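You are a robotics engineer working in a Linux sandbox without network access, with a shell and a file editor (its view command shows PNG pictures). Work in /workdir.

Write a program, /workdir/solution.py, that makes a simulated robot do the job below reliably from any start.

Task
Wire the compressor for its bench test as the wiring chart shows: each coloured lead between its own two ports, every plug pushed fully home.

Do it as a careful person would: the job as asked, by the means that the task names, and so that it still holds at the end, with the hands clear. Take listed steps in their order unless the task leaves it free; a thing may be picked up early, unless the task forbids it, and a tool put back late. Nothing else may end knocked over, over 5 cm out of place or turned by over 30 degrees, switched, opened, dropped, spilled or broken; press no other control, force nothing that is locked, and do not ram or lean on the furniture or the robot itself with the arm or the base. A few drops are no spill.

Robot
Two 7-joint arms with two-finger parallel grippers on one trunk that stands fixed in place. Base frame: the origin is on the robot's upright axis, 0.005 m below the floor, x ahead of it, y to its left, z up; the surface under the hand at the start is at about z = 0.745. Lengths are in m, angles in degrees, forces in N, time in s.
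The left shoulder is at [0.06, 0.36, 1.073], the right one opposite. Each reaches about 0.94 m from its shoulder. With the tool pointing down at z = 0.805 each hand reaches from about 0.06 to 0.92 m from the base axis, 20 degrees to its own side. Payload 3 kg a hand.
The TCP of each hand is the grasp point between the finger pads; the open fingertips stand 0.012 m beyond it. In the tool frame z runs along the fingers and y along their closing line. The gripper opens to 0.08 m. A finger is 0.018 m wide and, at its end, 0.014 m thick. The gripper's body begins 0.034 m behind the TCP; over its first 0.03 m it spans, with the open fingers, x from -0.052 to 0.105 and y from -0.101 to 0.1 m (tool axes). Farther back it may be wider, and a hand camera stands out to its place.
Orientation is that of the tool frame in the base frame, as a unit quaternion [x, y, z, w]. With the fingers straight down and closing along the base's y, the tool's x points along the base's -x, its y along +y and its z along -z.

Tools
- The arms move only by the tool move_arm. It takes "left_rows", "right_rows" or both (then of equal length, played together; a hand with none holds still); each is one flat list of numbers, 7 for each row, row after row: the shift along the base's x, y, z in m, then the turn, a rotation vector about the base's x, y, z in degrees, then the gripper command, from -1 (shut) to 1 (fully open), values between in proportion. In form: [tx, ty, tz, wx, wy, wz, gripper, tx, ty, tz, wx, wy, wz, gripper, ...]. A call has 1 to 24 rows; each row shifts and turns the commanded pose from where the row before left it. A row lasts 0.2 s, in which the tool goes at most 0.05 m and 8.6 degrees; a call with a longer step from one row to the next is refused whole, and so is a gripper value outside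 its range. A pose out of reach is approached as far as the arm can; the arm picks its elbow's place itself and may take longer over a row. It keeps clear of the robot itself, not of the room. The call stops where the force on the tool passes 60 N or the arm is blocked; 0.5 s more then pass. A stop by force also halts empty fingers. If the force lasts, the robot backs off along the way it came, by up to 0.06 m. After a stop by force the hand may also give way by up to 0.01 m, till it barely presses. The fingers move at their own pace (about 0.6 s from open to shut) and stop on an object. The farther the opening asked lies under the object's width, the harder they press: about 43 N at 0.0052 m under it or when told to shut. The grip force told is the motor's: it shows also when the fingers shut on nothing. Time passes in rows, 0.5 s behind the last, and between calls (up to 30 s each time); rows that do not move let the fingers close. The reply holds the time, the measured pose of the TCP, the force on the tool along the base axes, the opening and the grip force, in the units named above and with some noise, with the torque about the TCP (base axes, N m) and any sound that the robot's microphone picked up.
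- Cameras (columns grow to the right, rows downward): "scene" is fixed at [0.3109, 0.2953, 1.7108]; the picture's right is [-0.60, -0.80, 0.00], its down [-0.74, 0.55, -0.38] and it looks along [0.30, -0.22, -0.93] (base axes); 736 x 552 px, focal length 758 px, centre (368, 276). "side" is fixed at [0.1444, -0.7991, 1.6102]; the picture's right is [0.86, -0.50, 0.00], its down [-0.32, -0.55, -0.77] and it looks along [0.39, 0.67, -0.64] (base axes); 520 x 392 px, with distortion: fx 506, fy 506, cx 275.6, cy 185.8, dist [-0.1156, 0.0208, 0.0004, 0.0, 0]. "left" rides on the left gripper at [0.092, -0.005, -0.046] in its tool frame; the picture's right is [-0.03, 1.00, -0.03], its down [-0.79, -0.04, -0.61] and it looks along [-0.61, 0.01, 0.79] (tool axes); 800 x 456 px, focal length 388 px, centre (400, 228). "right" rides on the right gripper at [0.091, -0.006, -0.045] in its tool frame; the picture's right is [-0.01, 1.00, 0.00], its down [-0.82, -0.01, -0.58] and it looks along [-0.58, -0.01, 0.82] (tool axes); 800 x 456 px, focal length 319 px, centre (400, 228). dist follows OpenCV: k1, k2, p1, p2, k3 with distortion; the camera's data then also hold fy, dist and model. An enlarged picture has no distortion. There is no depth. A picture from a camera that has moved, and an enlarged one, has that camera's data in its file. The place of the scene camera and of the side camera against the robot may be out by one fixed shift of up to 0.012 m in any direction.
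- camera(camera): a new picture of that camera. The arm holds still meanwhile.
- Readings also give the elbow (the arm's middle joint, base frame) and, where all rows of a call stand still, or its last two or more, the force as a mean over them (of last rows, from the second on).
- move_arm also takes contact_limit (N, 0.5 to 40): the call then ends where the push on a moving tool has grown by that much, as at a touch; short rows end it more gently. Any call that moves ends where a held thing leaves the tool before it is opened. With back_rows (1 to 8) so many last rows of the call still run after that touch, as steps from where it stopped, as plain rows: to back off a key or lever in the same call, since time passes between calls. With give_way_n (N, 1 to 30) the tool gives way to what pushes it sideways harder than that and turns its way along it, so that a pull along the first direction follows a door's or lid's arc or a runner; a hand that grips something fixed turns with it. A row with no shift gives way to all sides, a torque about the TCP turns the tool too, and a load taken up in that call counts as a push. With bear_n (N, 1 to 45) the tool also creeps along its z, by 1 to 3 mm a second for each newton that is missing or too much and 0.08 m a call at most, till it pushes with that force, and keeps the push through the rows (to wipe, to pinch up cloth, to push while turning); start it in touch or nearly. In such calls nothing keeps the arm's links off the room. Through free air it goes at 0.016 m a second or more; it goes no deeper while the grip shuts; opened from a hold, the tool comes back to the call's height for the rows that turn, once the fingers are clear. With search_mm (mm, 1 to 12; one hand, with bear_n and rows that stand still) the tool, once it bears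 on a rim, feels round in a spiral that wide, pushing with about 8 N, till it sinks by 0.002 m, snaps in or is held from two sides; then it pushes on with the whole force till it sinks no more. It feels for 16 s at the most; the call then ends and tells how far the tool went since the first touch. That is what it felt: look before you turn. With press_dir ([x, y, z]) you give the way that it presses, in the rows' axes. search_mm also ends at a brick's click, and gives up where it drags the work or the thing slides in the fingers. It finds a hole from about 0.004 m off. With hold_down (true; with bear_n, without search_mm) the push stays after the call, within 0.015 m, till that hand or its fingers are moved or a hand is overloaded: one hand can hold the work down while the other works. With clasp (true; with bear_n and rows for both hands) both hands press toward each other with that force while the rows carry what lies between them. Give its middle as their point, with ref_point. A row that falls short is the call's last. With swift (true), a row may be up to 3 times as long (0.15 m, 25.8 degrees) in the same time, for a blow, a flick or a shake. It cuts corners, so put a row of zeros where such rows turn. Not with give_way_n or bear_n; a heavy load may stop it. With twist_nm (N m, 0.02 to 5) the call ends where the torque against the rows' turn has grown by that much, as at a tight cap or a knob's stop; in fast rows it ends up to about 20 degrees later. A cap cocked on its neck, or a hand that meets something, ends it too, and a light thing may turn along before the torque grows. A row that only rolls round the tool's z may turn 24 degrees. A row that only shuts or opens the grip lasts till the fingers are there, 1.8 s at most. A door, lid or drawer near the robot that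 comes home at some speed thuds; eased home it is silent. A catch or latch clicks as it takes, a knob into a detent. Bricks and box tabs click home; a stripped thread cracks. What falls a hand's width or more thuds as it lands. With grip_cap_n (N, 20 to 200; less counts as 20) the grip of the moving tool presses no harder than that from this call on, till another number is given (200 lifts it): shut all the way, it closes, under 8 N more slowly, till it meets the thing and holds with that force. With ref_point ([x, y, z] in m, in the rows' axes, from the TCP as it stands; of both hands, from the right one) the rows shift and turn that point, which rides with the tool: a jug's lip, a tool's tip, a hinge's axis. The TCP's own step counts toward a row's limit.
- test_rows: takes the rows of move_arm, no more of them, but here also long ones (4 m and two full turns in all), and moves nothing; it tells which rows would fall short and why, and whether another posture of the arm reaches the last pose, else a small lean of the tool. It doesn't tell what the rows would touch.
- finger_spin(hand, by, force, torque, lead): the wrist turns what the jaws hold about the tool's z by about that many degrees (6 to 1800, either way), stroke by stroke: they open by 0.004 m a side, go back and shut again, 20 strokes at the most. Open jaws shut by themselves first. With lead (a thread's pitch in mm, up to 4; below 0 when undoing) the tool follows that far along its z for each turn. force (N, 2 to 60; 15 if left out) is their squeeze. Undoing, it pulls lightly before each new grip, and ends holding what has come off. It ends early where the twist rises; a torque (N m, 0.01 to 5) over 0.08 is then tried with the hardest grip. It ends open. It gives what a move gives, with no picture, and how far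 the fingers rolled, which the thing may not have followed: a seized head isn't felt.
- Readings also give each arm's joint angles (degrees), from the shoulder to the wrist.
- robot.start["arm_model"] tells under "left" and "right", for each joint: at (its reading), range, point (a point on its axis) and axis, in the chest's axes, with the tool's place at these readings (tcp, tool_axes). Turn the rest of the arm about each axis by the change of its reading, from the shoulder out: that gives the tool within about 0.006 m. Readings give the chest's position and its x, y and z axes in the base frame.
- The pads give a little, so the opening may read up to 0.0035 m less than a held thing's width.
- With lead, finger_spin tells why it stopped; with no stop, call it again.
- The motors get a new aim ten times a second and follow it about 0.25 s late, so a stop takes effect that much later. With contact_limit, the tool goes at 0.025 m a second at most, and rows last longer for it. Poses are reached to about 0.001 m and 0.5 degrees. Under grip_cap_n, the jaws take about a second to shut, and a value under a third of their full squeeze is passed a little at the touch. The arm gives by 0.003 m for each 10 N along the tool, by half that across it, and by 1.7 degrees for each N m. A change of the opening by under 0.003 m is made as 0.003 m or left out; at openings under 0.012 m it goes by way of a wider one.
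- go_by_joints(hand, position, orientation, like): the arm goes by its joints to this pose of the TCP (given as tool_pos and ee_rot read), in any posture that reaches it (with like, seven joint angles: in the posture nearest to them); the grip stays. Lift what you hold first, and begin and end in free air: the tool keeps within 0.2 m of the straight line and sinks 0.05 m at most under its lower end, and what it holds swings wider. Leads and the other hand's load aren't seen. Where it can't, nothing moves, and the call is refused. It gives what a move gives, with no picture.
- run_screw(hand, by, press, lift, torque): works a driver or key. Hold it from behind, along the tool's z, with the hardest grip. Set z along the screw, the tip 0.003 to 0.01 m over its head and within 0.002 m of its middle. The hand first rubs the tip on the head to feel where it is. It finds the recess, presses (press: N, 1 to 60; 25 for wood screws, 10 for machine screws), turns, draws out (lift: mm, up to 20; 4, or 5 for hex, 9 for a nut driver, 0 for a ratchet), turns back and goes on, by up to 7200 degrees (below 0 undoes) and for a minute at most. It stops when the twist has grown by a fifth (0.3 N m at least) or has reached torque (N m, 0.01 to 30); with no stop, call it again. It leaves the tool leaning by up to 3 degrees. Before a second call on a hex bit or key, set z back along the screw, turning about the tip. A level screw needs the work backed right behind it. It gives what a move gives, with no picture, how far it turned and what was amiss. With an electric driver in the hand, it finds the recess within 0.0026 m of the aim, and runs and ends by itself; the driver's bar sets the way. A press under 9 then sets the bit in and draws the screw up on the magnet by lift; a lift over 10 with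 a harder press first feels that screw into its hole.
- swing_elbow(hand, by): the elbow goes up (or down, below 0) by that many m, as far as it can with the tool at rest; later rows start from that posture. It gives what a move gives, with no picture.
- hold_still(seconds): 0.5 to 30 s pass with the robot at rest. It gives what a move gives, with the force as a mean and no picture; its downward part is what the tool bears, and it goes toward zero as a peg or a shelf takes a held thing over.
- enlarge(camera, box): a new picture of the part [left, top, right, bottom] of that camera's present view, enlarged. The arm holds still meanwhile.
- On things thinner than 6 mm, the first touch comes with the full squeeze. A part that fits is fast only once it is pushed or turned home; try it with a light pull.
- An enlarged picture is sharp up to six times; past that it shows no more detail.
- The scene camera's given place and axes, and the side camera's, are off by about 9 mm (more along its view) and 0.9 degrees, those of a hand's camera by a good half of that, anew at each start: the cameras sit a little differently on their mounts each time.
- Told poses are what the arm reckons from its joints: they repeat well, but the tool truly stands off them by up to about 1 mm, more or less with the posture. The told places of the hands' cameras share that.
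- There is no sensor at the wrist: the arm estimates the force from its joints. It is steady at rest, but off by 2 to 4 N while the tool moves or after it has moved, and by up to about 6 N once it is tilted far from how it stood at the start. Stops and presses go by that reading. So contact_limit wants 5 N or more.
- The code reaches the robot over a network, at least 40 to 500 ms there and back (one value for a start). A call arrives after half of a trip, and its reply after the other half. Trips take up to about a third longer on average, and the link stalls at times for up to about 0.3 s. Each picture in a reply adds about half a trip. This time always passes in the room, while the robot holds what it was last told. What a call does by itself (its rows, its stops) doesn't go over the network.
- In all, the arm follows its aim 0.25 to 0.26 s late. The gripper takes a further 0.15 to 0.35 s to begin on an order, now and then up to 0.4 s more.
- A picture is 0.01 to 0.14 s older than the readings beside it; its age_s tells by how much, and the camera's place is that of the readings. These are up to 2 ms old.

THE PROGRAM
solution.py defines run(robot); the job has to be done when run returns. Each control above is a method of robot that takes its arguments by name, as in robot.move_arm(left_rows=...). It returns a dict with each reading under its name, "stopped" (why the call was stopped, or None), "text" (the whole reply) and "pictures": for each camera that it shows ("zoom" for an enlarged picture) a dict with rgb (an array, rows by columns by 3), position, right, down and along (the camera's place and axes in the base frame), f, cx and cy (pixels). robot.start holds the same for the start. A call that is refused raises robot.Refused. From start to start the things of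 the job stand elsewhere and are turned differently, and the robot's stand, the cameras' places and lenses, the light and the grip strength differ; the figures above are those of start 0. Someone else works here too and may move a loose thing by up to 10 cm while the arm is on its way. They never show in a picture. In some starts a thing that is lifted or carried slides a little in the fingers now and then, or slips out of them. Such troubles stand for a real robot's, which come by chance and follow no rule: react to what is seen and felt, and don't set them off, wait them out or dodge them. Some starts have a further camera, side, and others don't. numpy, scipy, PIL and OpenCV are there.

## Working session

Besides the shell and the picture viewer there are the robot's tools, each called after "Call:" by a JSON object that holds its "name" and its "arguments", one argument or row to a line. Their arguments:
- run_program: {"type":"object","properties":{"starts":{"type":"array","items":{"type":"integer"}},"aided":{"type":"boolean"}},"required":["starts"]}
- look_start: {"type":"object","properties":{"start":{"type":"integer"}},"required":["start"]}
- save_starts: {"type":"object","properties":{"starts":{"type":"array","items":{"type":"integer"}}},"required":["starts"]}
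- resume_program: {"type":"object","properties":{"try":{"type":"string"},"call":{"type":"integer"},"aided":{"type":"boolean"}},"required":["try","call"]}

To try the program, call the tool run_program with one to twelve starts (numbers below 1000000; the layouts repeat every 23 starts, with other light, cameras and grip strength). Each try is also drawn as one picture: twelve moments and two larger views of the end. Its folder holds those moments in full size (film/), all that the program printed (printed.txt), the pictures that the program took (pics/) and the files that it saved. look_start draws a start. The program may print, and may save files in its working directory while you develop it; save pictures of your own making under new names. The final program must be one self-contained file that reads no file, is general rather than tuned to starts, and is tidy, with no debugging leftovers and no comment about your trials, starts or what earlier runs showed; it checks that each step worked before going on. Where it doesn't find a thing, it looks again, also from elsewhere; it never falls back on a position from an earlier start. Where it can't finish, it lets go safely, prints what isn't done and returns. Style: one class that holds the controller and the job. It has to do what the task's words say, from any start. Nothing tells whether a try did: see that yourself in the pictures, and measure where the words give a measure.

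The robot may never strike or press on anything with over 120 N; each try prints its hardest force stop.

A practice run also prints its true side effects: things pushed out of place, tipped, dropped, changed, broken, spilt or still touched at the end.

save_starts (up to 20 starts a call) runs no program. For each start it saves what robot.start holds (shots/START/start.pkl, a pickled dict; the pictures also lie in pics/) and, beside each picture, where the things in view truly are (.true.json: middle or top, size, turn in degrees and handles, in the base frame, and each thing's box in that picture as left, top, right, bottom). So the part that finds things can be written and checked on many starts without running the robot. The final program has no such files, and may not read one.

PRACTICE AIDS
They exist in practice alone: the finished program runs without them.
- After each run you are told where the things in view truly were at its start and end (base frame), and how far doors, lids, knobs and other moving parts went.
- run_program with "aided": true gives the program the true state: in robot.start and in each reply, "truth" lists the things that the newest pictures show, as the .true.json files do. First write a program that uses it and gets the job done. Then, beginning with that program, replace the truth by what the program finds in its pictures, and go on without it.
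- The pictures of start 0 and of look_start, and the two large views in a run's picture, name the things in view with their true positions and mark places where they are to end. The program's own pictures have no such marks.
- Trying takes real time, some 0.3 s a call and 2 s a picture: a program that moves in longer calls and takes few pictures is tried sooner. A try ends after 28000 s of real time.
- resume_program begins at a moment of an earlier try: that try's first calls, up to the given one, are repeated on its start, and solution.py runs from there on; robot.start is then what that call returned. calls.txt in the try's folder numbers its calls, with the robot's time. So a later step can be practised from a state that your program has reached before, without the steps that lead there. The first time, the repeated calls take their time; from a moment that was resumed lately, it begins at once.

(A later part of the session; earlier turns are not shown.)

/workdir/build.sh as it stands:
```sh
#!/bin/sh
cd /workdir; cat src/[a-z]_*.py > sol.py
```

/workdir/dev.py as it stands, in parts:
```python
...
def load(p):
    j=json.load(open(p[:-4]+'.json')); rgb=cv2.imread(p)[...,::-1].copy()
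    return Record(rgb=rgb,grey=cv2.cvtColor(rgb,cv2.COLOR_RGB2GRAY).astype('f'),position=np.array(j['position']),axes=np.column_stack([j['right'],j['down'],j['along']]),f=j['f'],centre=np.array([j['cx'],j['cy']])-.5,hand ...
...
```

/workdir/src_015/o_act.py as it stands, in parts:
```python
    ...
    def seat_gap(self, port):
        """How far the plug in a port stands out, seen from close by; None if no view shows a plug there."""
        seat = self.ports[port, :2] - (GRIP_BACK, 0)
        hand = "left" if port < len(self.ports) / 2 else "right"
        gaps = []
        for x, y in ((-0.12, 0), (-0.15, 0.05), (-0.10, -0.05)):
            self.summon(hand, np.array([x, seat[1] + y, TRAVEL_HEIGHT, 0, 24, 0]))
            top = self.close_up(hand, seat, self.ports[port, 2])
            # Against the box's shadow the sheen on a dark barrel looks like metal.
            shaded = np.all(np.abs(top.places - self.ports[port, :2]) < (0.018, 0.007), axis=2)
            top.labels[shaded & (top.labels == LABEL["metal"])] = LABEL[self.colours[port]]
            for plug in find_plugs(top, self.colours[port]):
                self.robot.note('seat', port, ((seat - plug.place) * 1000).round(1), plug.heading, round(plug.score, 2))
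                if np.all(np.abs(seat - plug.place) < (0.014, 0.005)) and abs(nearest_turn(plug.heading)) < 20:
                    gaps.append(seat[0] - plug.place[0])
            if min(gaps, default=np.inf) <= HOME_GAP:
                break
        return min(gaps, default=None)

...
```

```bash
cd /workdir; ls runs/016_start113; ls runs/016_start113/pics | wc -l; head -5 runs/016_start113/calls.txt | cut -c1-300; cat runs/016_start113/printed.txt; grep -n "search_mm" runs/016_start113/calls.txt | cut -c1-250
```

```text
calls.txt
film
film.png
pics
printed.txt
solution.py
468
1 2.6 s move_arm
2 3.0 s camera
3 3.9 s camera
4 10.1 s go_by_joints
5 11.4 s move_arm
A step failed and will be tried anew: the blue plug did not find its port
Not done: no plug is home in ports 6, counted from the left.
```

View /workdir/runs/016_start113/film.png

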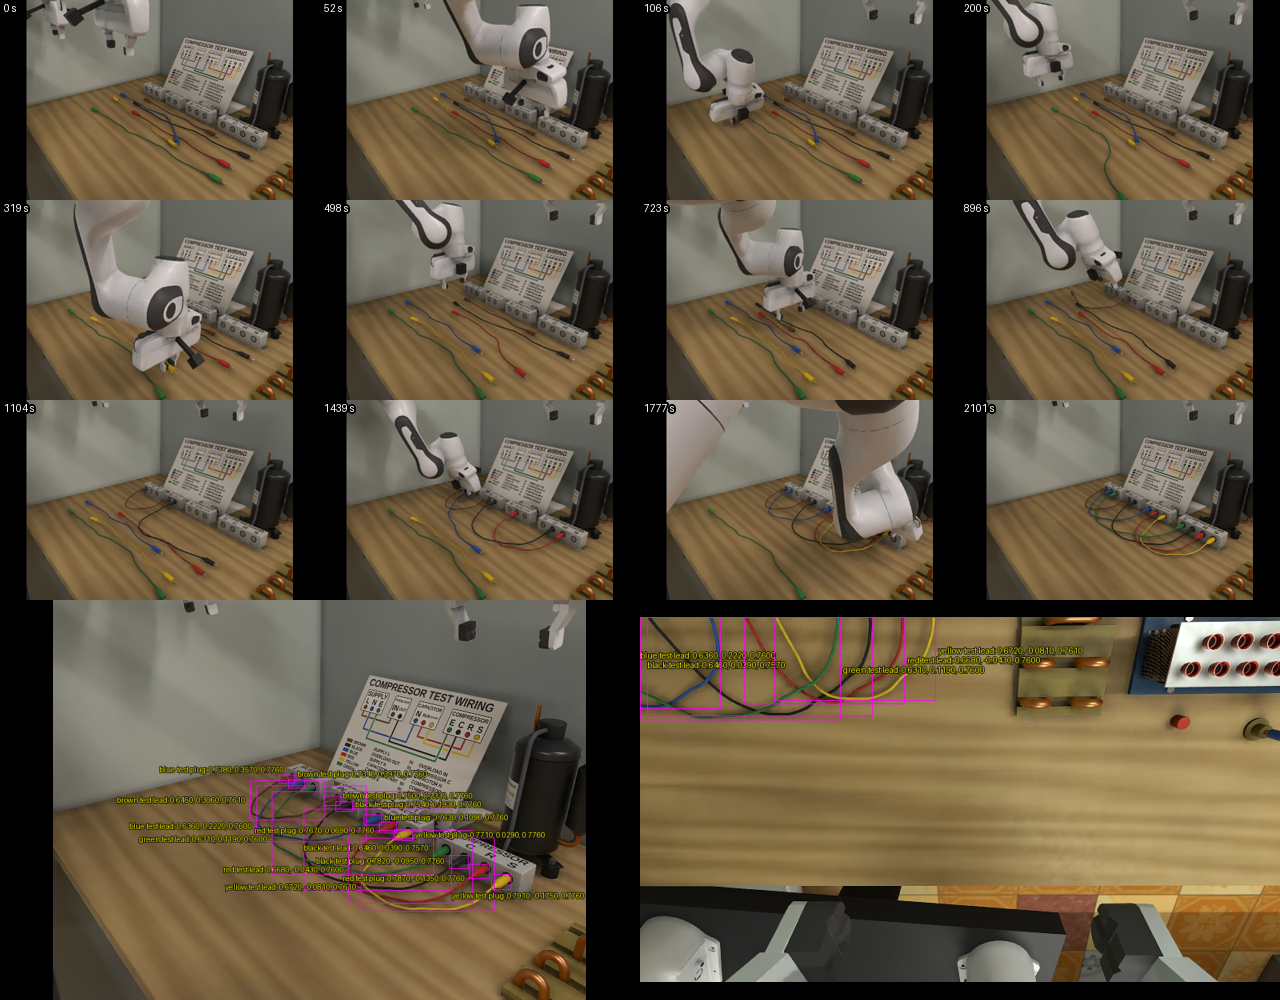

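```bash
cd /workdir && python3 - <<'E'
import re
for r in ('016_start113','016_start107'):
    L=[l.split() for l in open(f'runs/{r}/calls.txt')]
    t=[float(l[1]) for l in L]
    print(r)
    for i in range(1,len(L)):
        if t[i]-t[i-1]>9 : print(L[i], round(t[i]-t[i-1],1), end='; ')
    print()
E
ls runs/016_start113/pics | head -20; cat mk.sh; cat devwrap.py | head -80
```

```text
016_start113
['130', '269.4', 's', 'move_arm'] 9.1; ['399', '881.3', 's', 'move_arm'] 9.9; ['484', '1059.9', 's', 'move_arm'] 11.3; ['551', '1193.1', 's', 'move_arm'] 11.8; ['610', '1321.6', 's', 'move_arm'] 10.9; ['615', '1346.6', 's', 'move_arm'] 17.3; ['618', '1361.1', 's', 'move_arm'] 10.7; ['647', '1424.9', 's', 'move_arm'] 10.9; ['691', '1510.9', 's', 'move_arm'] 10.2; ['802', '1704.3', 's', 'move_arm'] 16.5; ['836', '1776.5', 's', 'move_arm'] 11.9; ['864', '1843.7', 's', 'move_arm'] 14.4; ['898', '1915.2', 's', 'move_arm'] 13.6; 
016_start107
['328', '606.1', 's', 'move_arm'] 12.1; ['350', '656.8', 's', 'move_arm'] 13.2; ['377', '723.1', 's', 'move_arm'] 17.3; ['552', '1021.6', 's', 'move_arm'] 16.3; ['592', '1084.5', 's', 'move_arm'] 11.2; ['665', '1212.8', 's', 'move_arm'] 14.5; ['711', '1293.2', 's', 'move_arm'] 9.4; ['745', '1354.4', 's', 'move_arm'] 14.2; ['790', '1435.0', 's', 'move_arm'] 11.0; ['825', '1497.2', 's', 'move_arm'] 14.0; ['870', '1575.9', 's', 'move_arm'] 13.3; 
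000_left.json
000_left.png
000_right.json
000_right.png
000_scene.json
000_scene.png
000_side.json
000_side.png
002_left.json
002_left.png
003_right.json
003_right.png
008_left.json
008_left.png
011_left.json
011_left.png
013_left.json
013_left.png
016_left.json
016_left.png
#!/bin/sh
cd /workdir; ./build.sh; cat sol.py devwrap.py devrun.py > solution.py; python3 -c "import solution"


import pickle, time
np.set_printoptions(precision=4, suppress=True, linewidth=200)
class Logged:
    def __init__(s, robot):
        s.r = robot; s.start = robot.start; s.Refused = robot.Refused; s.n = 0; s.f = open('calls.log', 'w')
    def note(s, *a):
        print('##', *a, file=s.f); s.f.flush()
    def __getattr__(s, name):
        fn = getattr(s.r, name)
        def call(**k):
            try: r = fn(**k)
            except s.Refused as e:
                s.note('REFUSED', name, str(e)[:200]); raise
            s.n += 1
            opts = {a: b for a, b in k.items() if not a.endswith('_rows') and a not in ('position', 'orientation', 'like', 'press_dir', 'hand')}
            txt = ''
            for h in ('left', 'right'):
                if (h + '_rows' in k or k.get('hand') == h) and h + '_tool_pos' in r:
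                    txt += ' %s n%d p%s F%s w%.4f q%s el%.2f' % (h[0], len(k.get(h + '_rows', [])) // 7, r[h + '_tool_pos'], r[h + '_ft_force'], r[h + '_gripper_width'], [int(q) for q in r[h + '_joint angles']], r[h + '_elbow'][1])
            extra = {a: b for a, b in r.items() if not a.startswith(('left_', 'right_', 'chest')) and 'joints allow' not in a and b and a not in ('text', 'truth', 'pictures', 'clock')}
            if name == 'test_rows': extra = r['text'][:200]
            print(s.n, r.get('clock'), name, opts or '', txt, extra or '', file=s.f); s.f.flush()
            return r
        return call
```

```bash
cd /workdir && sed -n 590,690p runs/016_start113/calls.txt | paste - - - - ; ls runs/016_start113/pics | awk -F_ '$1>=590 && $1<=690' | grep png | paste -s; echo; sed -n 360,400p runs/016_start107/calls.txt | paste - - - - ; ls runs/016_start107/pics | awk -F_ '$1>=360 && $1<=400' | grep png | paste -s; cat mont.py
```

```text
590 1276.7 s move_arm	591 1278.7 s move_arm	592 1280.4 s move_arm	593 1280.8 s camera
594 1283.3 s go_by_joints	595 1285.2 s move_arm	596 1285.8 s enlarge	597 1286.6 s enlarge
598 1289.0 s move_arm	599 1289.5 s enlarge	600 1290.5 s enlarge	601 1293.3 s move_arm
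602 1297.3 s go_by_joints	603 1298.8 s move_arm	604 1299.2 s camera	605 1301.4 s move_arm
606 1302.7 s move_arm	607 1305.4 s move_arm	608 1307.2 s move_arm	609 1310.7 s move_arm
610 1321.6 s move_arm	611 1324.2 s move_arm	612 1325.8 s move_arm	613 1327.3 s move_arm
614 1329.3 s move_arm	615 1346.6 s move_arm	616 1348.2 s move_arm	617 1350.4 s move_arm
618 1361.1 s move_arm	619 1364.9 s move_arm	620 1366.5 s move_arm	621 1368.3 s move_arm
622 1371.5 s move_arm	623 1373.5 s move_arm	624 1375.0 s move_arm	625 1378.9 s go_by_joints
626 1379.4 s camera	627 1381.1 s move_arm	628 1381.6 s camera	629 1383.8 s move_arm
630 1384.3 s camera	631 1386.9 s go_by_joints	632 1388.8 s move_arm	633 1389.3 s enlarge
634 1390.2 s enlarge	635 1392.6 s move_arm	636 1393.0 s enlarge	637 1394.0 s enlarge
638 1396.6 s move_arm	639 1400.6 s go_by_joints	640 1402.2 s move_arm	641 1402.7 s camera
642 1404.8 s move_arm	643 1405.9 s move_arm	644 1408.7 s move_arm	645 1410.4 s move_arm
646 1414.0 s move_arm	647 1424.9 s move_arm	648 1427.4 s move_arm	649 1429.0 s move_arm
650 1430.5 s move_arm	651 1432.4 s move_arm	652 1439.2 s move_arm	653 1440.5 s move_arm
654 1442.0 s move_arm	655 1443.3 s move_arm	656 1444.7 s move_arm	657 1446.0 s move_arm
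658 1447.4 s move_arm	659 1448.7 s move_arm	660 1450.1 s move_arm	661 1451.4 s move_arm
662 1452.8 s move_arm	663 1454.2 s move_arm	664 1455.6 s move_arm	665 1457.0 s move_arm
666 1459.1 s move_arm	667 1461.8 s move_arm	668 1463.7 s move_arm	669 1465.5 s move_arm
670 1465.9 s camera	671 1467.8 s move_arm	672 1468.2 s camera	673 1470.2 s move_arm
674 1470.6 s camera	675 1473.5 s go_by_joints	676 1475.4 s move_arm	677 1475.8 s enlarge
678 1476.8 s enlarge	679 1479.2 s move_arm	680 1479.7 s enlarge	681 1480.6 s enlarge
682 1483.3 s move_arm	683 1487.0 s go_by_joints	684 1488.5 s move_arm	685 1489.0 s camera
686 1491.3 s move_arm	687 1492.5 s move_arm	688 1495.3 s move_arm	689 1497.0 s move_arm
690 1500.7 s move_arm			
591_right.png	594_zoom.png	595_zoom.png	597_zoom.png	598_zoom.png	603_left.png	623_right.png	627_zoom.png	628_zoom.png	630_zoom.png	631_zoom.png	635_right.png	652_right.png	655_zoom.png	656_zoom.png	658_zoom.png	659_zoom.png	664_left.png	687_left.png	689_left.png

360 673.8 s move_arm	361 673.9 s enlarge	362 674.3 s enlarge	363 677.4 s move_arm
364 681.2 s go_by_joints	365 682.5 s move_arm	366 682.7 s camera	367 684.5 s move_arm
368 685.5 s move_arm	369 688.0 s move_arm	370 689.5 s move_arm	371 692.7 s move_arm
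372 699.0 s move_arm	373 701.3 s move_arm	374 702.5 s move_arm	375 703.8 s move_arm
376 705.8 s move_arm	377 723.1 s move_arm	378 724.4 s move_arm	379 726.4 s move_arm
380 732.9 s move_arm	381 736.4 s move_arm	382 737.6 s move_arm	383 738.9 s move_arm
384 741.8 s move_arm	385 743.6 s move_arm	386 744.9 s move_arm	387 748.0 s go_by_joints
388 748.2 s camera	389 749.5 s move_arm	390 749.7 s camera	391 751.3 s move_arm
392 751.4 s camera	393 754.1 s go_by_joints	394 755.7 s move_arm	395 756.0 s enlarge
396 756.5 s enlarge	397 758.5 s move_arm	398 758.7 s enlarge	399 759.2 s enlarge
400 762.2 s move_arm			
360_zoom.png	362_zoom.png	363_zoom.png	367_left.png	382_zoom.png	383_zoom.png	385_zoom.png	386_zoom.png	390_right.png
import sys,cv2,numpy as np
def mont(files,out,cols=2,scale=1.0):
    ims=[cv2.imread(f) if isinstance(f,str) else f for f in files]
    ims=[cv2.resize(i,None,fx=scale,fy=scale,interpolation=cv2.INTER_AREA if scale<1 else cv2.INTER_CUBIC) if scale!=1 else i for i in ims]
    h=max(i.shape[0] for i in ims); w=max(i.shape[1] for i in ims)
    rows=(len(ims)+cols-1)//cols
    M=np.zeros((rows*h,cols*w,3),np.uint8)
    for k,i in enumerate(ims):
        if i.ndim==2: i=np.dstack([i]*3)
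        M[k//cols*h:k//cols*h+i.shape[0],k%cols*w:k%cols*w+i.shape[1]]=i
    cv2.imwrite(out,M)
if __name__=='__main__':
    mont(sys.argv[4:],sys.argv[1],int(sys.argv[2]),float(sys.argv[3]))
```

```bash
cd /workdir && python3 - <<'E'
import os
r='runs/016_start113'
L=[l.split() for l in open(r+'/calls.txt')]
calls=[l for l in L if l[3] in('camera','enlarge')]
pics=sorted([p for p in os.listdir(r+'/pics') if p.endswith('png') and not p.startswith('000')],key=lambda p:int(p.split('_')[0]))
print(len(calls),len(pics))
for c,p in zip(calls,pics):
    if 600<int(c[0])<720: print(c[0],c[3],p)
E
cat runs/016_start113/pics/603_left.json
```

```text
230 230
604 camera 664_left.png
626 camera 687_left.png
628 camera 689_left.png
630 camera 691_left.png
633 enlarge 694_zoom.png
634 enlarge 695_zoom.png
636 enlarge 697_zoom.png
637 enlarge 698_zoom.png
641 camera 702_left.png
670 camera 732_left.png
672 camera 734_left.png
674 camera 736_left.png
677 enlarge 739_zoom.png
678 enlarge 740_zoom.png
680 enlarge 742_zoom.png
681 enlarge 743_zoom.png
685 camera 747_left.png
710 camera 773_left.png
712 camera 775_left.png
714 camera 777_left.png
{"position": [0.5328, 0.318, 0.8883], "right": [0.9991, 0.0138, 0.0398], "down": [0.0003, -0.9469, 0.3215], "along": [0.0422, -0.3212, -0.9461], "f": 391.3, "cx": 400.0, "cy": 228.0, "age_s": 0.029}
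```

```bash
cd /workdir && P=runs/016_start113/pics; python3 mont.py v/a.png 2 1.0 $P/664_left.png $P/702_left.png $P/732_left.png $P/734_left.png $P/736_left.png $P/773_left.png $P/775_left.png $P/777_left.png
```

```text
(no output)
```

View /workdir/v/a.png

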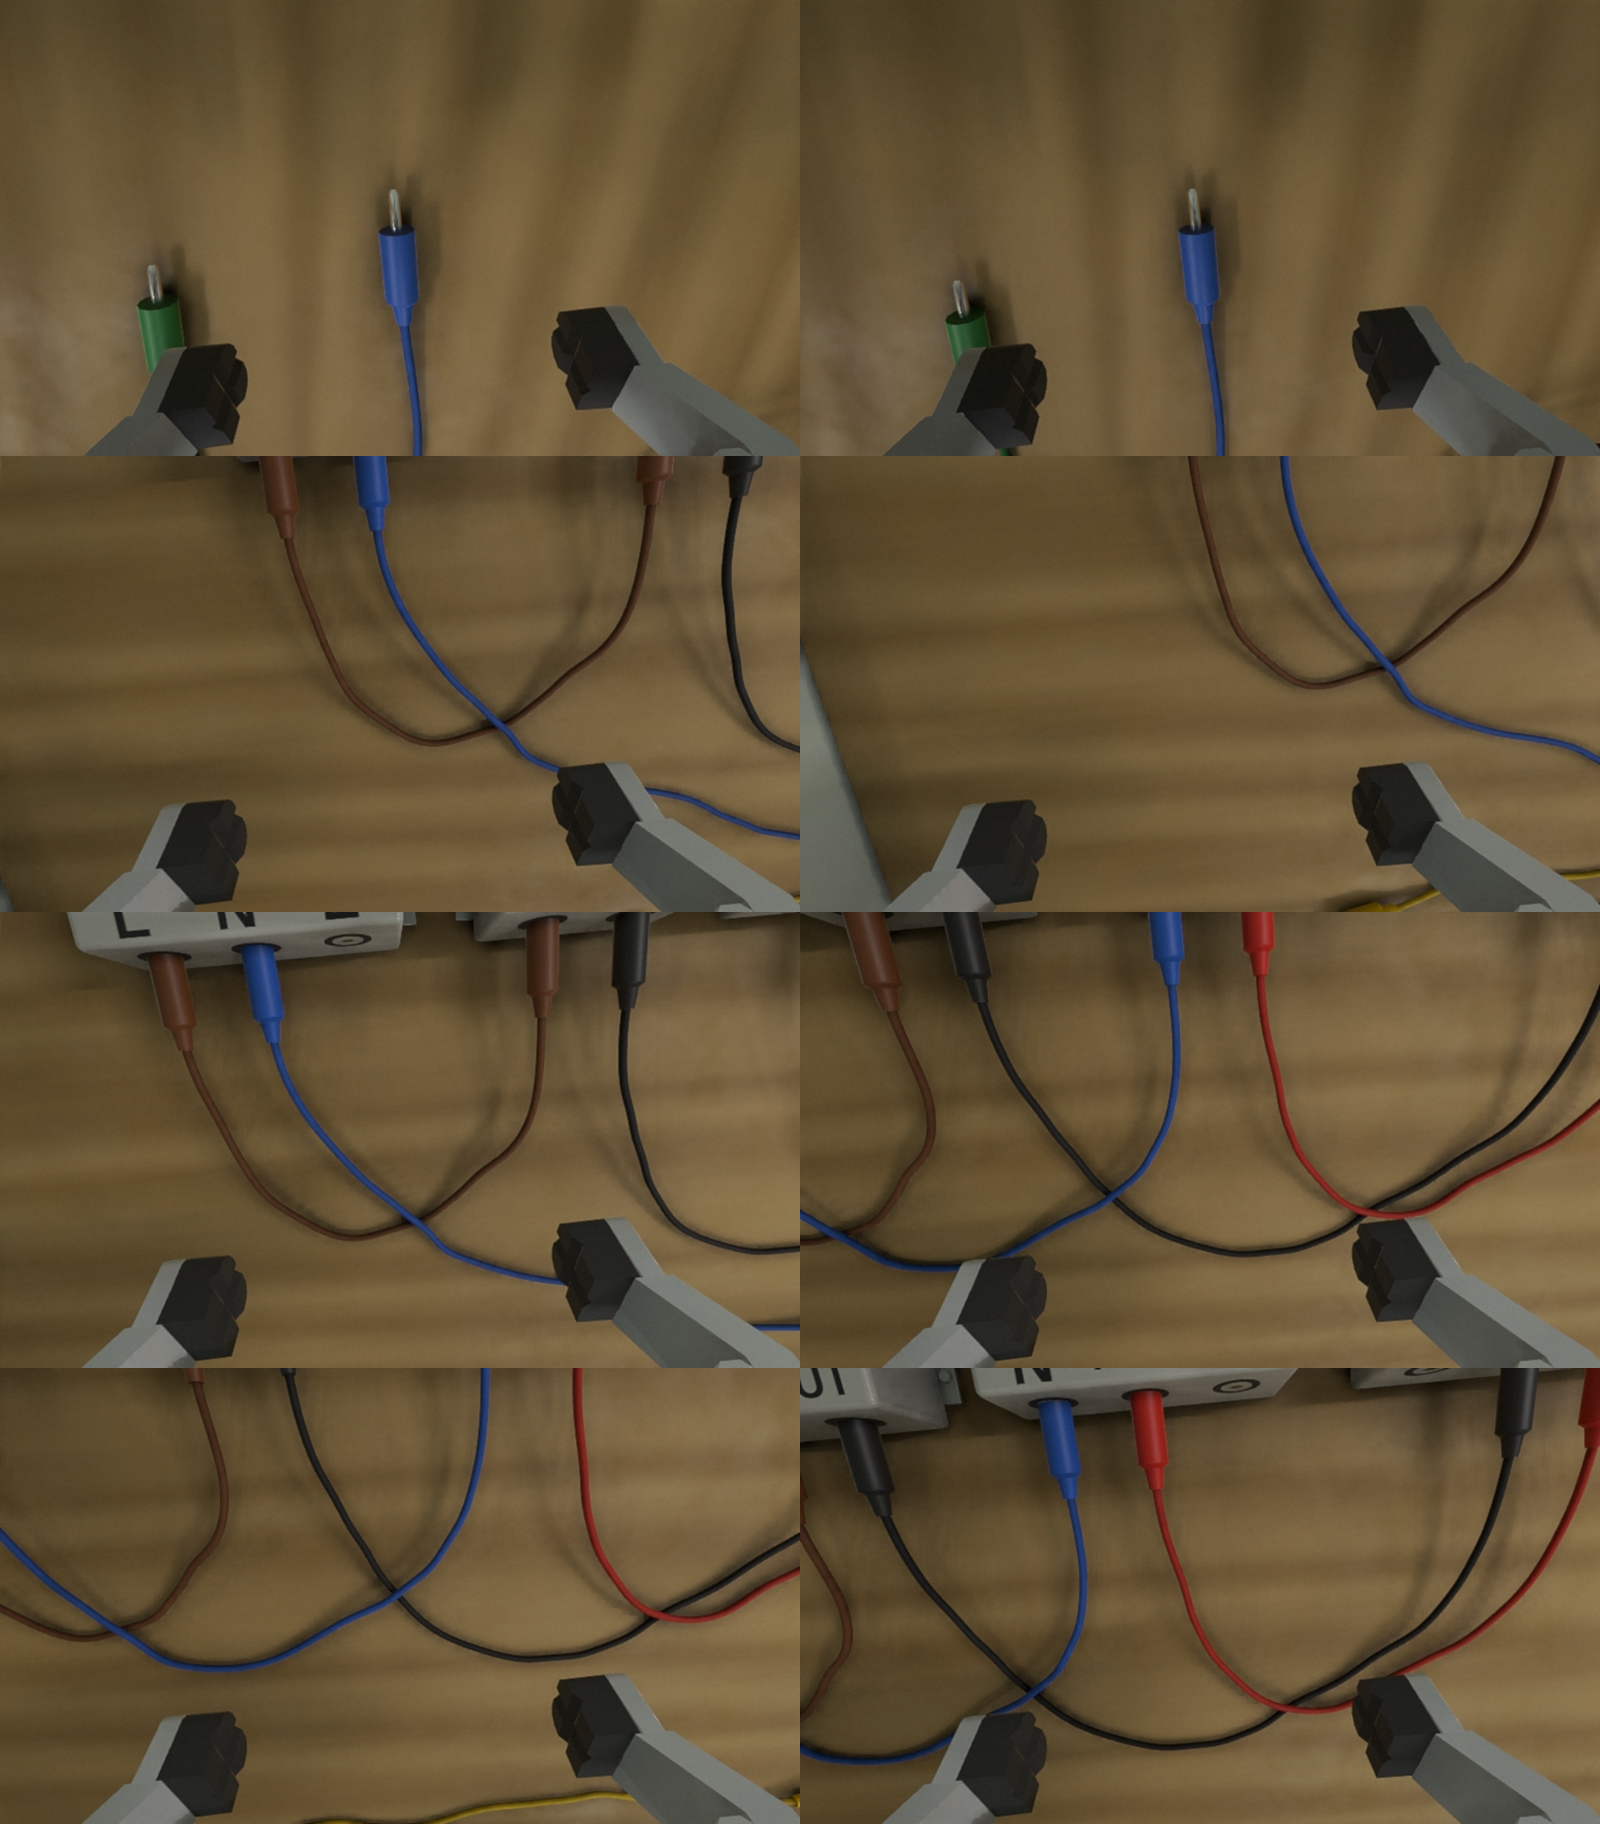

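```bash
cd /workdir && cat > t33.py <<'E'
import json,glob,numpy as np,os
rows=[]
seen=set()
for d in sorted(glob.glob('runs/*/pics'))+sorted(glob.glob('shots/*/pics')):
    n=d.split('/')[1].split('start')[-1]
    if n in seen: continue
    for h in('left','right'):
        f=f'{d}/000_{h}.json'
        if not os.path.exists(f): continue
        j=json.load(open(f)); a=j['along']
        if abs(j['right'][1])<.95: continue
        seen.add(n)
        pitch=np.degrees(np.arctan2(a[0],-a[2])); half=np.degrees(np.arctan(228/j['f']))
        rows.append((pitch-half,pitch+half,pitch,half,j['f'],np.degrees(np.arcsin(a[1])),n,h))
rows.sort()
print(len(rows))
for r in rows[:4]+rows[-14:]: print(np.round(r[:6],1),r[6:])
a=np.array([r[:6] for r in rows]); print(a.min(0).round(1),a.max(0).round(1),a.mean(0).round(1),a.std(0).round(1))
E
python3 t33.py; sed -n 910,1026p runs/016_start113/calls.txt | awk '{print $1,$4}' | paste - - - - - - - -
```

```text
190
[ -5.7  65.5  29.9  35.6 318.7  -3.5] ('79', 'left')
[ -5.3  64.6  29.7  34.9 326.5  -2.6] ('8', 'left')
[ -5.3  63.8  29.3  34.5 331.5  -3.9] ('56', 'right')
[ -5.1  65.1  30.   35.1 324.1   0.7] ('57', 'left')
[  7.   71.   39.   32.  365.    1.2] ('11', 'right')
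[  7.2  70.2  38.7  31.5 372.   -2.8] ('107', 'left')
[  7.4  69.6  38.5  31.1 377.8  -1.7] ('92', 'right')
[  7.5  68.3  37.9  30.4 388.2   0.5] ('0', 'left')
[  7.6  67.2  37.4  29.8 398.   -3.1] ('69', 'left')
[  7.7  70.6  39.2  31.5 372.5  -2.8] ('31', 'right')
[  7.7  67.2  37.5  29.7 399.5  -2.7] ('123', 'right')
[  7.8  67.   37.4  29.6 400.6   0.7] ('38', 'right')
[  7.9  69.7  38.8  30.9 380.9   1.7] ('18', 'right')
[  8.3  67.5  37.9  29.6 401.2   0.7] ('88', 'left')
[  8.4  67.4  37.9  29.5 403.1  -2.6] ('94', 'right')
[  8.5  69.   38.7  30.2 391.3   0.7] ('113', 'left')
[  8.8  67.7  38.2  29.5 403.8  -2.1] ('13', 'right')
[  9.3  68.8  39.1  29.7 399.6  -3.3] ('12', 'left')
[ -5.7  59.8  29.2  29.4 318.   -4.2] [  9.3  74.6  39.3  35.6 403.9   4.1] [  1.6  66.6  34.1  32.5 359.1  -0.4] [ 3.4  3.6  2.9  1.9 26.5  2.3]
910 move_arm	911 move_arm	912 camera	913 go_by_joints	914 move_arm	915 go_by_joints	916 camera	917 move_arm
918 camera	919 move_arm	920 camera	921 move_arm	922 camera	923 move_arm	924 camera	925 move_arm
926 camera	927 move_arm	928 camera	929 move_arm	930 camera	931 move_arm	932 camera	933 move_arm
934 camera	935 move_arm	936 camera	937 move_arm	938 camera	939 move_arm	940 camera	941 move_arm
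942 camera	943 move_arm	944 camera	945 move_arm	946 camera	947 move_arm	948 camera	949 move_arm
950 camera	951 go_by_joints	952 move_arm	953 move_arm	954 move_arm	955 move_arm	956 move_arm	957 move_arm
958 move_arm	959 move_arm	960 move_arm	961 move_arm	962 move_arm	963 move_arm	964 move_arm	965 move_arm
966 move_arm	967 move_arm	968 move_arm	969 move_arm	970 move_arm	971 move_arm	972 move_arm	973 move_arm
974 move_arm	975 move_arm	976 camera	977 move_arm	978 camera	979 move_arm	980 camera	981 go_by_joints
982 move_arm	983 move_arm	984 move_arm	985 move_arm	986 move_arm	987 move_arm	988 move_arm	989 move_arm
990 move_arm	991 move_arm	992 move_arm	993 move_arm	994 move_arm	995 move_arm	996 move_arm	997 move_arm
998 move_arm	999 move_arm	1000 move_arm	1001 move_arm	1002 move_arm	1003 move_arm	1004 move_arm	1005 move_arm
1006 camera	1007 move_arm	1008 camera	1009 move_arm	1010 camera	1011 go_by_joints	1012 move_arm	1013 go_by_joints
1014 camera	1015 move_arm	1016 camera	1017 move_arm	1018 camera	1019 move_arm	1020 camera	1021 move_arm
1022 camera	1023 move_arm	1024 camera	1025 go_by_joints	1026 move_arm			
```

```bash
cd /workdir && grep -n "note" src/*.py | cut -c1-220; python3 - <<'E'
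import pickle,glob
s=pickle.load(open(glob.glob('shots/*/start.pkl')[0],'rb')); print(s['arm_model']['left']['range'])
E
grep -h -B2 '## seat\|## gap' runs/015_start94/calls.log | cut -c1-170 | tail -40
```

```text
src/m_control.py:258:        self.robot.note('table', np.round(heights, 4))
src/o_act.py:108:        self.robot.note('near', ((self.pose(hand) - near)[:3] * 1000).round(1), unloaded)
src/o_act.py:111:        self.robot.note('touch', ((touch - home)[:3] * 1000).round(1), self.force(hand))
src/o_act.py:114:            self.robot.note('searched', ((self.pose(hand) - home)[:3] * 1000).round(1), self.force(hand))
src/o_act.py:118:        self.robot.note('pushed', end.port, hand, grasp.turn, self.snapped, ((self.pose(hand) - home)[:3] * 1000).round(1), self.force(hand))
src/o_act.py:147:                self.robot.note('seat', port, ((seat - plug.place) * 1000).round(1), plug.heading, round(plug.score, 2))
src/o_act.py:233:                self.robot.note('TROUBLE', trouble)
[[-164.0, 164.0], [-99.0, 99.0], [-164.0, 164.0], [6.0, 174.0], [-164.0, 164.0], [-33.0, 179.0], [-209.0, 119.0]]
1050 2211.7 move_arm   r n4 p[0.6913, -0.1718, 0.8725] F[0.9, -0.8, 0.4] w0.0795 q[30, 29, -14, 119, -10, 9, -148] el-0.26 
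1051 None camera {'camera': 'right'}  
## seat 8 [0.8 0. ] 0.0 0.85
1052 2213.8 move_arm   r n2 p[0.671, -0.1574, 0.8717] F[0.3, 0.9, -0.8] w0.0795 q[34, 27, -16, 121, -11, 9, -144] el-0.26 
1053 None camera {'camera': 'right'}  
## seat 9 [5. 0.] 0.0 0.74
--
1056 2218.8 move_arm   r n4 p[0.6886, -0.2093, 0.8733] F[0.6, 0.7, -0.2] w0.0795 q[25, 27, -12, 121, -10, 8, -152] el-0.28 
1057 None camera {'camera': 'right'}  
## seat 9 [1. 0.] 0.0 0.82
--
1074 2249.0 move_arm   r n4 p[0.672, -0.1566, 0.8729] F[0.4, -0.9, -0.7] w0.0799 q[36, 28, -18, 122, -9, 9, -146] el-0.25 
1075 None camera {'camera': 'right'}  
## seat 9 [3.2 0.3] -1.0 0.75
--
1078 2253.9 move_arm   r n4 p[0.6888, -0.2092, 0.8717] F[0.8, -0.3, 0.4] w0.0799 q[27, 28, -13, 121, -7, 8, -153] el-0.28 
1079 None camera {'camera': 'right'}  
## seat 9 [ 0.8 -0.3] 1.0 0.81
1080 2256.1 move_arm   r n2 p[0.6701, -0.1943, 0.8719] F[0.6, -1.4, 0.2] w0.0799 q[31, 26, -17, 125, -9, 6, -149] el-0.27 
1081 None camera {'camera': 'right'}  
## seat 10 [4.  0.7] 1.0 0.88
--
1084 2261.4 move_arm   r n4 p[0.6878, -0.2467, 0.8719] F[0.9, -1.5, -1.1] w0.0799 q[21, 26, -12, 123, -8, 6, -157] el-0.30 
1085 None camera {'camera': 'right'}  
## seat 10 [2.  0.3] 1.0 0.87
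--
1110 2302.9 move_arm   r n4 p[0.6705, -0.1951, 0.8728] F[0.3, -0.5, -0.5] w0.0795 q[32, 26, -16, 125, -4, 7, -154] el-0.27 
1111 None camera {'camera': 'right'}  
## seat 10 [4.  0.3] 0.0 0.82
--
1114 2307.9 move_arm   r n4 p[0.6871, -0.2462, 0.8722] F[-1.0, 0.2, -0.1] w0.0795 q[22, 26, -12, 124, -6, 6, -158] el-0.29 
1115 None camera {'camera': 'right'}  
## seat 10 [1.2 0. ] 0.0 0.87
1116 2310.1 move_arm   r n2 p[0.6683, -0.2319, 0.8717] F[1.5, -0.8, -0.6] w0.0795 q[25, 25, -14, 127, -7, 6, -155] el-0.29 
1117 None camera {'camera': 'right'}  
## seat 11 [ 4.8 -0.3] -2.0 0.78
--
1120 2315.1 move_arm   r n4 p[0.6862, -0.2833, 0.8726] F[0.8, -0.6, 0.5] w0.0795 q[15, 25, -9, 125, -5, 5, -163] el-0.31 
1121 None camera {'camera': 'right'}  
## seat 11 [1.  0.3] -2.0 0.86
```

```bash
cd /workdir && cat > t34.py <<'E'
import json,glob,re,sys,numpy as np
rows=[]
for d in sorted(sum((glob.glob(f'runs/{p}_*') for p in sys.argv[1:]),[])):
    try: L=open(d+'/calls.log').read().split('\n')
    except: continue
    for h,rng in(('left',range(6)),('right',range(6,12))):
        j=json.load(open(f'{d}/pics/000_{h}.json')); a=j['along']
        edge=np.degrees(np.arctan2(a[0],-a[2]))-np.degrees(np.arctan(228/j['f']))
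        g=[];s=[];q=[]
        for i,l in enumerate(L):
            m=re.match(r'## seat (\d+) \[\s*(\S+)\s+(\S+?)\s*\] (\S+) (\S+)',l)
            if m and int(m[1]) in rng:
                g.append(float(m[2])); s.append(float(m[5]))
                mm=re.search(r'q\[(.*?)\]',L[i-2])
                if mm: q.append(int(mm[1].split(',')[5]))
        if g: rows.append((edge,len(g),min(g),np.median(g),max(g),min(s),min(q),d,h))
for r in sorted(rows): print('%5.1f n%3d  %5.1f %5.1f %5.1f  score %.2f q6 %d %s %s'%r)
E
python3 t34.py 014 015
```

```text
 -5.7 n 12   -0.0   0.9   1.2  score 0.82 q6 4 runs/014_start79 left
 -4.7 n 14   -0.0   1.0   2.2  score 0.82 q6 5 runs/014_start75 left
 -3.9 n 12    0.0   1.1   2.2  score 0.79 q6 7 runs/015_start96 right
 -3.3 n 12    0.2   0.9   2.2  score 0.73 q6 2 runs/014_start74 left
 -2.3 n 15   -0.0   1.2   2.8  score 0.72 q6 0 runs/014_start70 left
 -2.2 n 12    0.2   0.9   1.2  score 0.84 q6 9 runs/015_start88 right
 -1.8 n 13   -0.0   1.0 103.3  score 0.54 q6 0 runs/015_start93 left
 -1.2 n 12   -0.2   0.2   1.8  score 0.72 q6 3 runs/014_start72 left
 -1.0 n 12    0.0   1.2   2.2  score 0.83 q6 9 runs/015_start89 right
 -1.0 n 13   -0.2   0.2   2.2  score 0.81 q6 7 runs/015_start98 left
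 -0.6 n 12    0.0   0.2   1.3  score 0.81 q6 0 runs/015_start85 left
 -0.6 n 12   -0.2   1.0   2.2  score 0.80 q6 5 runs/015_start94 left
 -0.6 n 12    1.0   1.0   1.2  score 0.82 q6 7 runs/014_start70 right
 -0.4 n 12    0.8   1.0   1.8  score 0.84 q6 4 runs/014_start78 right
 -0.3 n 12    0.2   1.1   1.2  score 0.82 q6 7 runs/014_start72 right
 -0.2 n 12   -0.2   1.0   2.2  score 0.82 q6 4 runs/014_start74 right
  0.0 n 12    0.2   0.8   1.8  score 0.86 q6 4 runs/014_start79 right
  0.0 n 12   -0.0   1.0   2.0  score 0.82 q6 0 runs/014_start76 left
  0.2 n 13    0.8   1.2  90.7  score 0.60 q6 4 runs/015_start83 right
  0.2 n 12    0.8   1.1   2.0  score 0.82 q6 2 runs/015_start85 right
  0.3 n 12   -0.2   0.2   2.2  score 0.80 q6 4 runs/015_start98 right
  0.8 n 13    0.8   1.0 104.0  score 0.66 q6 3 runs/014_start77 right
  0.9 n 13   -0.2   0.8  71.8  score 0.72 q6 2 runs/015_start82 left
  1.4 n 17   -6.8   1.2  78.7  score 0.51 q6 2 runs/014_start73 left
  1.4 n 12    0.2   0.8   1.2  score 0.80 q6 2 runs/014_start69 right
  1.7 n 12    0.2   1.1   2.2  score 0.80 q6 1 runs/015_start92 left
  1.7 n 13    0.0   1.0 104.0  score 0.60 q6 2 runs/015_start97 left
  2.4 n 12   -0.0   1.0   2.2  score 0.61 q6 5 runs/014_start71 left
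  2.4 n 12   -0.2   0.2   2.2  score 0.80 q6 9 runs/015_start82 right
  2.4 n 13    1.0   1.8 101.2  score 0.50 q6 0 runs/015_start83 left
  2.4 n 12   -0.0   1.1   2.2  score 0.78 q6 5 runs/014_start71 right
  2.8 n 12    0.8   1.0   1.2  score 0.83 q6 2 runs/015_start100 right
  2.9 n 12    0.2   0.9   1.2  score 0.76 q6 0 runs/014_start78 left
  3.0 n 12    1.0   1.8   2.0  score 0.85 q6 6 runs/014_start58 right
  3.0 n 12    1.0   1.5   2.7  score 0.83 q6 8 runs/015_start93 right
  3.5 n 13    0.8   1.0 104.0  score 0.70 q6 3 runs/014_start58 left
  3.7 n 13    0.8   1.7   2.3  score 0.69 q6 0 runs/014_start77 left
  3.9 n 12   -0.2   0.2   2.2  score 0.82 q6 7 runs/014_start73 right
  4.0 n 12    0.0   0.5   1.2  score 0.84 q6 1 runs/015_start89 left
  4.6 n 13    0.0   0.8 104.0  score 0.67 q6 1 runs/015_start96 left
  4.9 n 13   -0.0   0.8  79.5  score 0.68 q6 4 runs/014_start75 right
  5.0 n 12    0.8   1.0   1.8  score 0.85 q6 1 runs/014_start76 right
  6.9 n 16    0.8   2.1  13.8  score 0.72 q6 4 runs/015_start97 right
  7.0 n 12    0.2   1.1   2.0  score 0.81 q6 0 runs/015_start100 left
  7.4 n 24    0.2   5.1  12.2  score 0.74 q6 2 runs/015_start92 right
  7.6 n 26    0.2   8.0 104.0  score 0.59 q6 1 runs/014_start69 left
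  8.3 n 14    1.0   1.9 104.0  score 0.61 q6 -1 runs/015_start88 left
  8.4 n 36    0.8   3.5   7.0  score 0.74 q6 5 runs/015_start94 right
```

```bash
cd /workdir && cat t27.py | head -40; python3 t27.py 015 | tail -40; grep -c "did not find" runs/01[345]_*/calls.log | grep -v ':0'
```

```text
import re,glob,sys,numpy as np
rows=[]
for f in sorted(glob.glob('runs/%s*/calls.log'%sys.argv[1])):
    cur=None
    for l in open(f):
        if not l.startswith('##'): continue
        w=l.split(); v=[[float(x) for x in g.split()] for g in re.findall(r'\[([^\]]*)\]',l)] if w[1] in('near','touch','searched','pushed','refit') else None
        if w[1]=='STEP':
            cur=None
            if w[3]=='plug_in':
                m=re.search(r'turn (\S+) lean (\S+)',l); cur=dict(run=f[5:-10],step=w[2],hand=w[5],turn=abs(int(m[1])),lean=int(m[2])); rows.append(cur)
        elif cur is not None and v: 
            cur[w[1]]=v
            if w[1]=='pushed': cur['snap']=w[5]=='True'
rows=[r for r in rows if 'touch' in r]
import collections
for key in sorted({(r['turn'],r['lean']) for r in rows}):
    R=[r for r in rows if (r['turn'],r['lean'])==key]
    e=[r['pushed'][0][0] for r in R if r.get('snap')]
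    print(key,len(R),'end x',np.percentile(e,[0,10,50,90,100]).round(1), 'end z',np.percentile([r['pushed'][0][2] for r in R if r.get('snap')],[10,50,90]).round(1))
    for lo in np.arange(-17,-2,1):
        S=[r for r in R if lo<=r['touch'][0][0]<lo+1]
        if S: print('  touch',lo,'n',len(S),'searched',sum('searched' in r for r in S),'snap',sum(r.get('snap',0) for r in S),'nosnap',sum(r.get('snap')==False for r in S),'gaveup',sum('snap' not in r for r in S),'travel',np.round(np.median([r['pushed'][0][0]-r['touch'][0][0] for r in S if r.get('snap')] or [0]),1),'dz',np.round(np.median([r['pushed'][0][2]-r['touch'][0][2] for r in S if r.get('snap')] or [0]),1),'|dy|',np.round(np.median([abs(r['pushed'][0][1]-r['touch'][0][1]) for r in S if r.get('snap')] or [0]),1))
print()
for r in rows:
    if 'searched' in r and (r['touch'][0][0]<-13.5 or not r.get('snap')) or not r.get('snap'):
        print(r['run'],r['step'],r['hand'][0],r['turn'],r['lean'],'t',r['touch'][0],'s',r.get('searched',[0])[0],'p',r.get('pushed',[0])[0],r.get('snap'))
  touch -15 n 3 searched 3 snap 3 nosnap 0 gaveup 0 travel 14.0 dz 0.4 |dy| 0.1
  touch -14 n 3 searched 3 snap 2 nosnap 1 gaveup 0 travel 13.6 dz 0.5 |dy| 0.3
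  touch -13 n 7 searched 7 snap 7 nosnap 0 gaveup 0 travel 11.9 dz 0.6 |dy| 0.4
  touch -12 n 15 searched 15 snap 14 nosnap 1 gaveup 0 travel 11.0 dz 0.5 |dy| 0.4
  touch -11 n 12 searched 5 snap 12 nosnap 0 gaveup 0 travel 10.6 dz 0.4 |dy| 0.4
  touch -10 n 18 searched 0 snap 18 nosnap 0 gaveup 0 travel 9.6 dz 0.1 |dy| 0.1
  touch -9 n 9 searched 0 snap 9 nosnap 0 gaveup 0 travel 8.3 dz 0.3 |dy| 0.1
  touch -8 n 5 searched 0 snap 5 nosnap 0 gaveup 0 travel 7.6 dz 0.2 |dy| 0.1
  touch -7 n 9 searched 0 snap 9 nosnap 0 gaveup 0 travel 7.7 dz 0.0 |dy| 0.2
  touch -6 n 3 searched 0 snap 3 nosnap 0 gaveup 0 travel 4.9 dz 0.1 |dy| 0.3
  touch -5 n 7 searched 0 snap 7 nosnap 0 gaveup 0 travel 4.9 dz -0.1 |dy| 0.2
  touch -4 n 6 searched 0 snap 6 nosnap 0 gaveup 0 travel 4.5 dz 0.1 |dy| 0.1
  touch -3 n 3 searched 0 snap 3 nosnap 0 gaveup 0 travel 3.2 dz 0.0 |dy| 0.0
(0, 30) 2 end x [0.5 0.6 1.  1.4 1.5] end z [-0.9 -0.7 -0.5]
  touch -11 n 1 searched 0 snap 1 nosnap 0 gaveup 0 travel 10.9 dz 0.0 |dy| 0.0
  touch -5 n 1 searched 0 snap 1 nosnap 0 gaveup 0 travel 6.2 dz 0.2 |dy| 0.1
(180, -8) 27 end x [-3.8 -2.1 -0.4  1.   6.7] end z [-0.4  0.   0.4]
  touch -14 n 2 searched 2 snap 1 nosnap 1 gaveup 0 travel 10.1 dz 0.9 |dy| 0.1
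  touch -12 n 3 searched 3 snap 3 nosnap 0 gaveup 0 travel 10.9 dz 0.5 |dy| 0.4
  touch -11 n 3 searched 2 snap 3 nosnap 0 gaveup 0 travel 10.1 dz 0.1 |dy| 0.3
  touch -10 n 3 searched 0 snap 3 nosnap 0 gaveup 0 travel 8.8 dz 0.0 |dy| 0.2
  touch -9 n 2 searched 0 snap 2 nosnap 0 gaveup 0 travel 9.5 dz 0.3 |dy| 0.2
  touch -8 n 1 searched 0 snap 1 nosnap 0 gaveup 0 travel 14.7 dz 1.1 |dy| 0.1
  touch -7 n 3 searched 0 snap 3 nosnap 0 gaveup 0 travel 7.2 dz 0.2 |dy| 0.1
  touch -6 n 2 searched 0 snap 2 nosnap 0 gaveup 0 travel 4.8 dz 0.2 |dy| 0.2
  touch -5 n 2 searched 0 snap 2 nosnap 0 gaveup 0 travel 4.8 dz 0.3 |dy| 0.1
  touch -4 n 2 searched 0 snap 2 nosnap 0 gaveup 0 travel 1.2 dz -0.1 |dy| 0.0

015_start100 23 l 0 20 t [-13.8, -0.2, 0.2] s [0.2, -0.3, 0.5] p [0.2, -0.3, 0.5] True
015_start83 31 l 0 20 t [-15.5, -0.5, -0.0] s [-6.4, -0.1, 2.4] p [-0.8, -0.1, 1.4] True
015_start83 34 l 0 20 t [-16.6, -0.7, 0.6] s [-9.4, -0.3, -2.1] p [1.4, 0.1, -0.8] True
015_start85 19 l 0 20 t [-14.4, -0.1, -0.4] s [-6.3, -0.1, 0.3] p [-0.4, -0.1, 0.4] True
015_start88 16 l 180 -8 t [-13.9, -0.7, -0.5] s [-9.3, -1.1, 1.1] p [-3.8, -0.6, 0.4] True
015_start88 26 l 0 20 t [-16.0, 0.1, -0.4] s [-5.3, -0.3, -1.7] p [0.2, -0.3, -1.3] True
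015_start92 18 l 0 20 t [-14.3, 0.4, -0.4] s [-8.2, 0.3, 0.4] p [-1.3, 0.3, 0.0] True
015_start94 18 r 0 20 t [-11.3, 0.4, -0.4] s [-5.6, -0.3, 1.4] p [-4.5, -0.6, 0.8] False
015_start94 21 l 0 20 t [-15.6, -0.4, -0.4] s [-10.4, 0.3, -2.0] p [-0.4, 0.4, -1.9] True
015_start94 25 l 0 20 t [-14.9, -0.4, -0.2] s [-9.7, -1.2, -1.5] p [0.4, -0.8, 0.1] True
015_start94 27 r 0 20 t [-13.1, 0.0, -0.6] s [-5.0, 1.0, 2.1] p [-3.5, 0.8, 1.4] False
015_start98 20 l 180 -8 t [-13.9, -0.4, -0.4] s [-5.8, 0.3, 0.4] p [-4.7, 0.7, -0.1] False
runs/013_start60/calls.log:4
runs/013_start62/calls.log:7
```

```bash
cd /workdir && python3 - <<'E'
p='src/o_act.py'; s=open(p).read()
a="((-0.12, 0), (-0.15, 0.05), (-0.10, -0.05))"; b="((-0.105, 0), (-0.115, 0.05), (-0.085, -0.05))"
assert s.count(a)==1; s=s.replace(a,b)
a="TRAVEL_HEIGHT, 0, 24, 0]"; assert s.count(a)==1; s=s.replace(a,"TRAVEL_HEIGHT, 0, 34, 0]")
open(p,'w').write(s)
E
./mk.sh && diff src_015/o_act.py src/o_act.py; cat devrun.py | head -70
```

```text
140,141c140,141
<         for x, y in ((-0.12, 0), (-0.15, 0.05), (-0.10, -0.05)):
<             self.summon(hand, np.array([x, seat[1] + y, TRAVEL_HEIGHT, 0, 24, 0]))
---
>         for x, y in ((-0.105, 0), (-0.115, 0.05), (-0.085, -0.05)):
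>             self.summon(hand, np.array([x, seat[1] + y, TRAVEL_HEIGHT, 0, 34, 0]))
PAL = np.array([(130,70,30),(0,0,0),(40,80,255),(255,0,0),(255,230,0),(0,170,0),(255,255,255),(255,140,80),(185,185,170),(165,165,150),(110,110,130)],'u1')
MAXSTEPS = 55
class Dev(Wiring):
    count = 0
    def find_lead(s, top, colour):
        ends = Wiring.find_lead(s, top, colour); s._ends += ends; return ends
    def next_step(s, top):
        import gzip
        s._ends = []; s.count += 1
        state = {k: v for k, v in vars(s).items() if k not in ('robot', 'reading')}
        pickle.dump((state, top.labels, top.places[0, 0], s.robot.n), gzip.open('state%02d.pkl' % s.count, 'wb'))
        np.save('tints%02d.npy' % s.count, (top.tints * 60).clip(-127, 127).astype('i1')) if not s.gaps else None
        t = time.process_time(); step = Wiring.next_step(s, top) if s.count <= MAXSTEPS else None
        im = np.ascontiguousarray(PAL[top.labels][::-1, ::-1]); hi = top.places[-1, -1]
        px = lambda p: tuple(((hi - p[:2])[::-1] * 1000).round().astype(int).tolist())
        for port in s.gaps: cv2.circle(im, px(s.ports[port] + (.015, 0, 0)), 5, (0, 255, 0) if s.gaps[port] < HOME_GAP else (255, 0, 0), -1)
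        for e in s._ends:
            if e.heading is None: cv2.circle(im, px(e.place), 12, (255, 0, 255), 1)
            else: cv2.line(im, px(spread(e.place, e.heading, .02, 0)), px(spread(e.place, e.heading, .036, 0)), (255, 0, 255), 2)
        txt = '%d none' % s.count
        ways = {e.colour: e.way[::e.side] for e in s._ends}
        cr = {a[:3] + '/' + b[:3]: ''.join('UO'[int(c.on_top)] for c in crossings(top, ways[a], ways[b])) for a, b in itertools.combinations(ways, 2)}
        s.robot.note('cross', s.count, *[k + '=' + v for k, v in cr.items() if v])
        if step:
            act, g, *rest = step
            if act == s.untwist: rest = [Record(port=-1), rest[0]]
            aim = rest[1] if len(rest) == 2 else s.ports[rest[0].port] if rest else np.array([-.15, g.place[1]])
            txt = '%d %s %s %s %s' % (s.count, act.__name__, g.colour, g.hand, 'plug' if g.on_plug else 'cord')
            r = g.opening / 2 + .014
            cv2.polylines(im, [np.array([px(q) for q in spread(g.place, g.heading, np.array([-.01, .01, .01, -.01]), np.array([r, r, -r, -r]))])], True, (0, 255, 255), 2)
            cv2.arrowedLine(im, px(g.place), px(aim), (0, 255, 255), 2, tipLength=.05)
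            s.robot.note('STEP', txt, 'at', g.place.round(3), 'hd %.0f turn %d lean %d roll %d behind %.2f' % (g.heading, g.turn, g.lean, g.roll, getattr(g, 'behind', 0)), '->', rest[0].port if rest else '', np.round(aim[:2], 3), 'cpu %.1f' % (time.process_time() - t))
        cv2.putText(im, txt, (200, 30), 0, 1.1, (255, 255, 255), 2)
        cv2.imwrite('map%02d.png' % s.count, im[..., ::-1])
        return step
    def pick(s, g, *a):
        p, h = g.place.copy(), g.heading
        try: return Wiring.pick(s, g, *a)
        finally: s.robot.note('refit', ((g.place - p) * 1000).round(1), round(g.heading - h, 1), 'miss', ((s.pose(g.hand) - grasp_pose(g))[:3] * 1000).round(1), 'w', s.reading[g.hand + '_gripper_width'])
def run(robot):
    w = Dev(Logged(robot))
    try: w.do_job()
    finally:
        w.robot.note('END home', sum(map(w.is_home, range(12))), 'steps', w.count, 'fails', len(w.failures), 'origin', w.origin, round(w.yaw, 1), 'port z', None if w.ports is None else w.ports[:, 2].mean().round(4))
```

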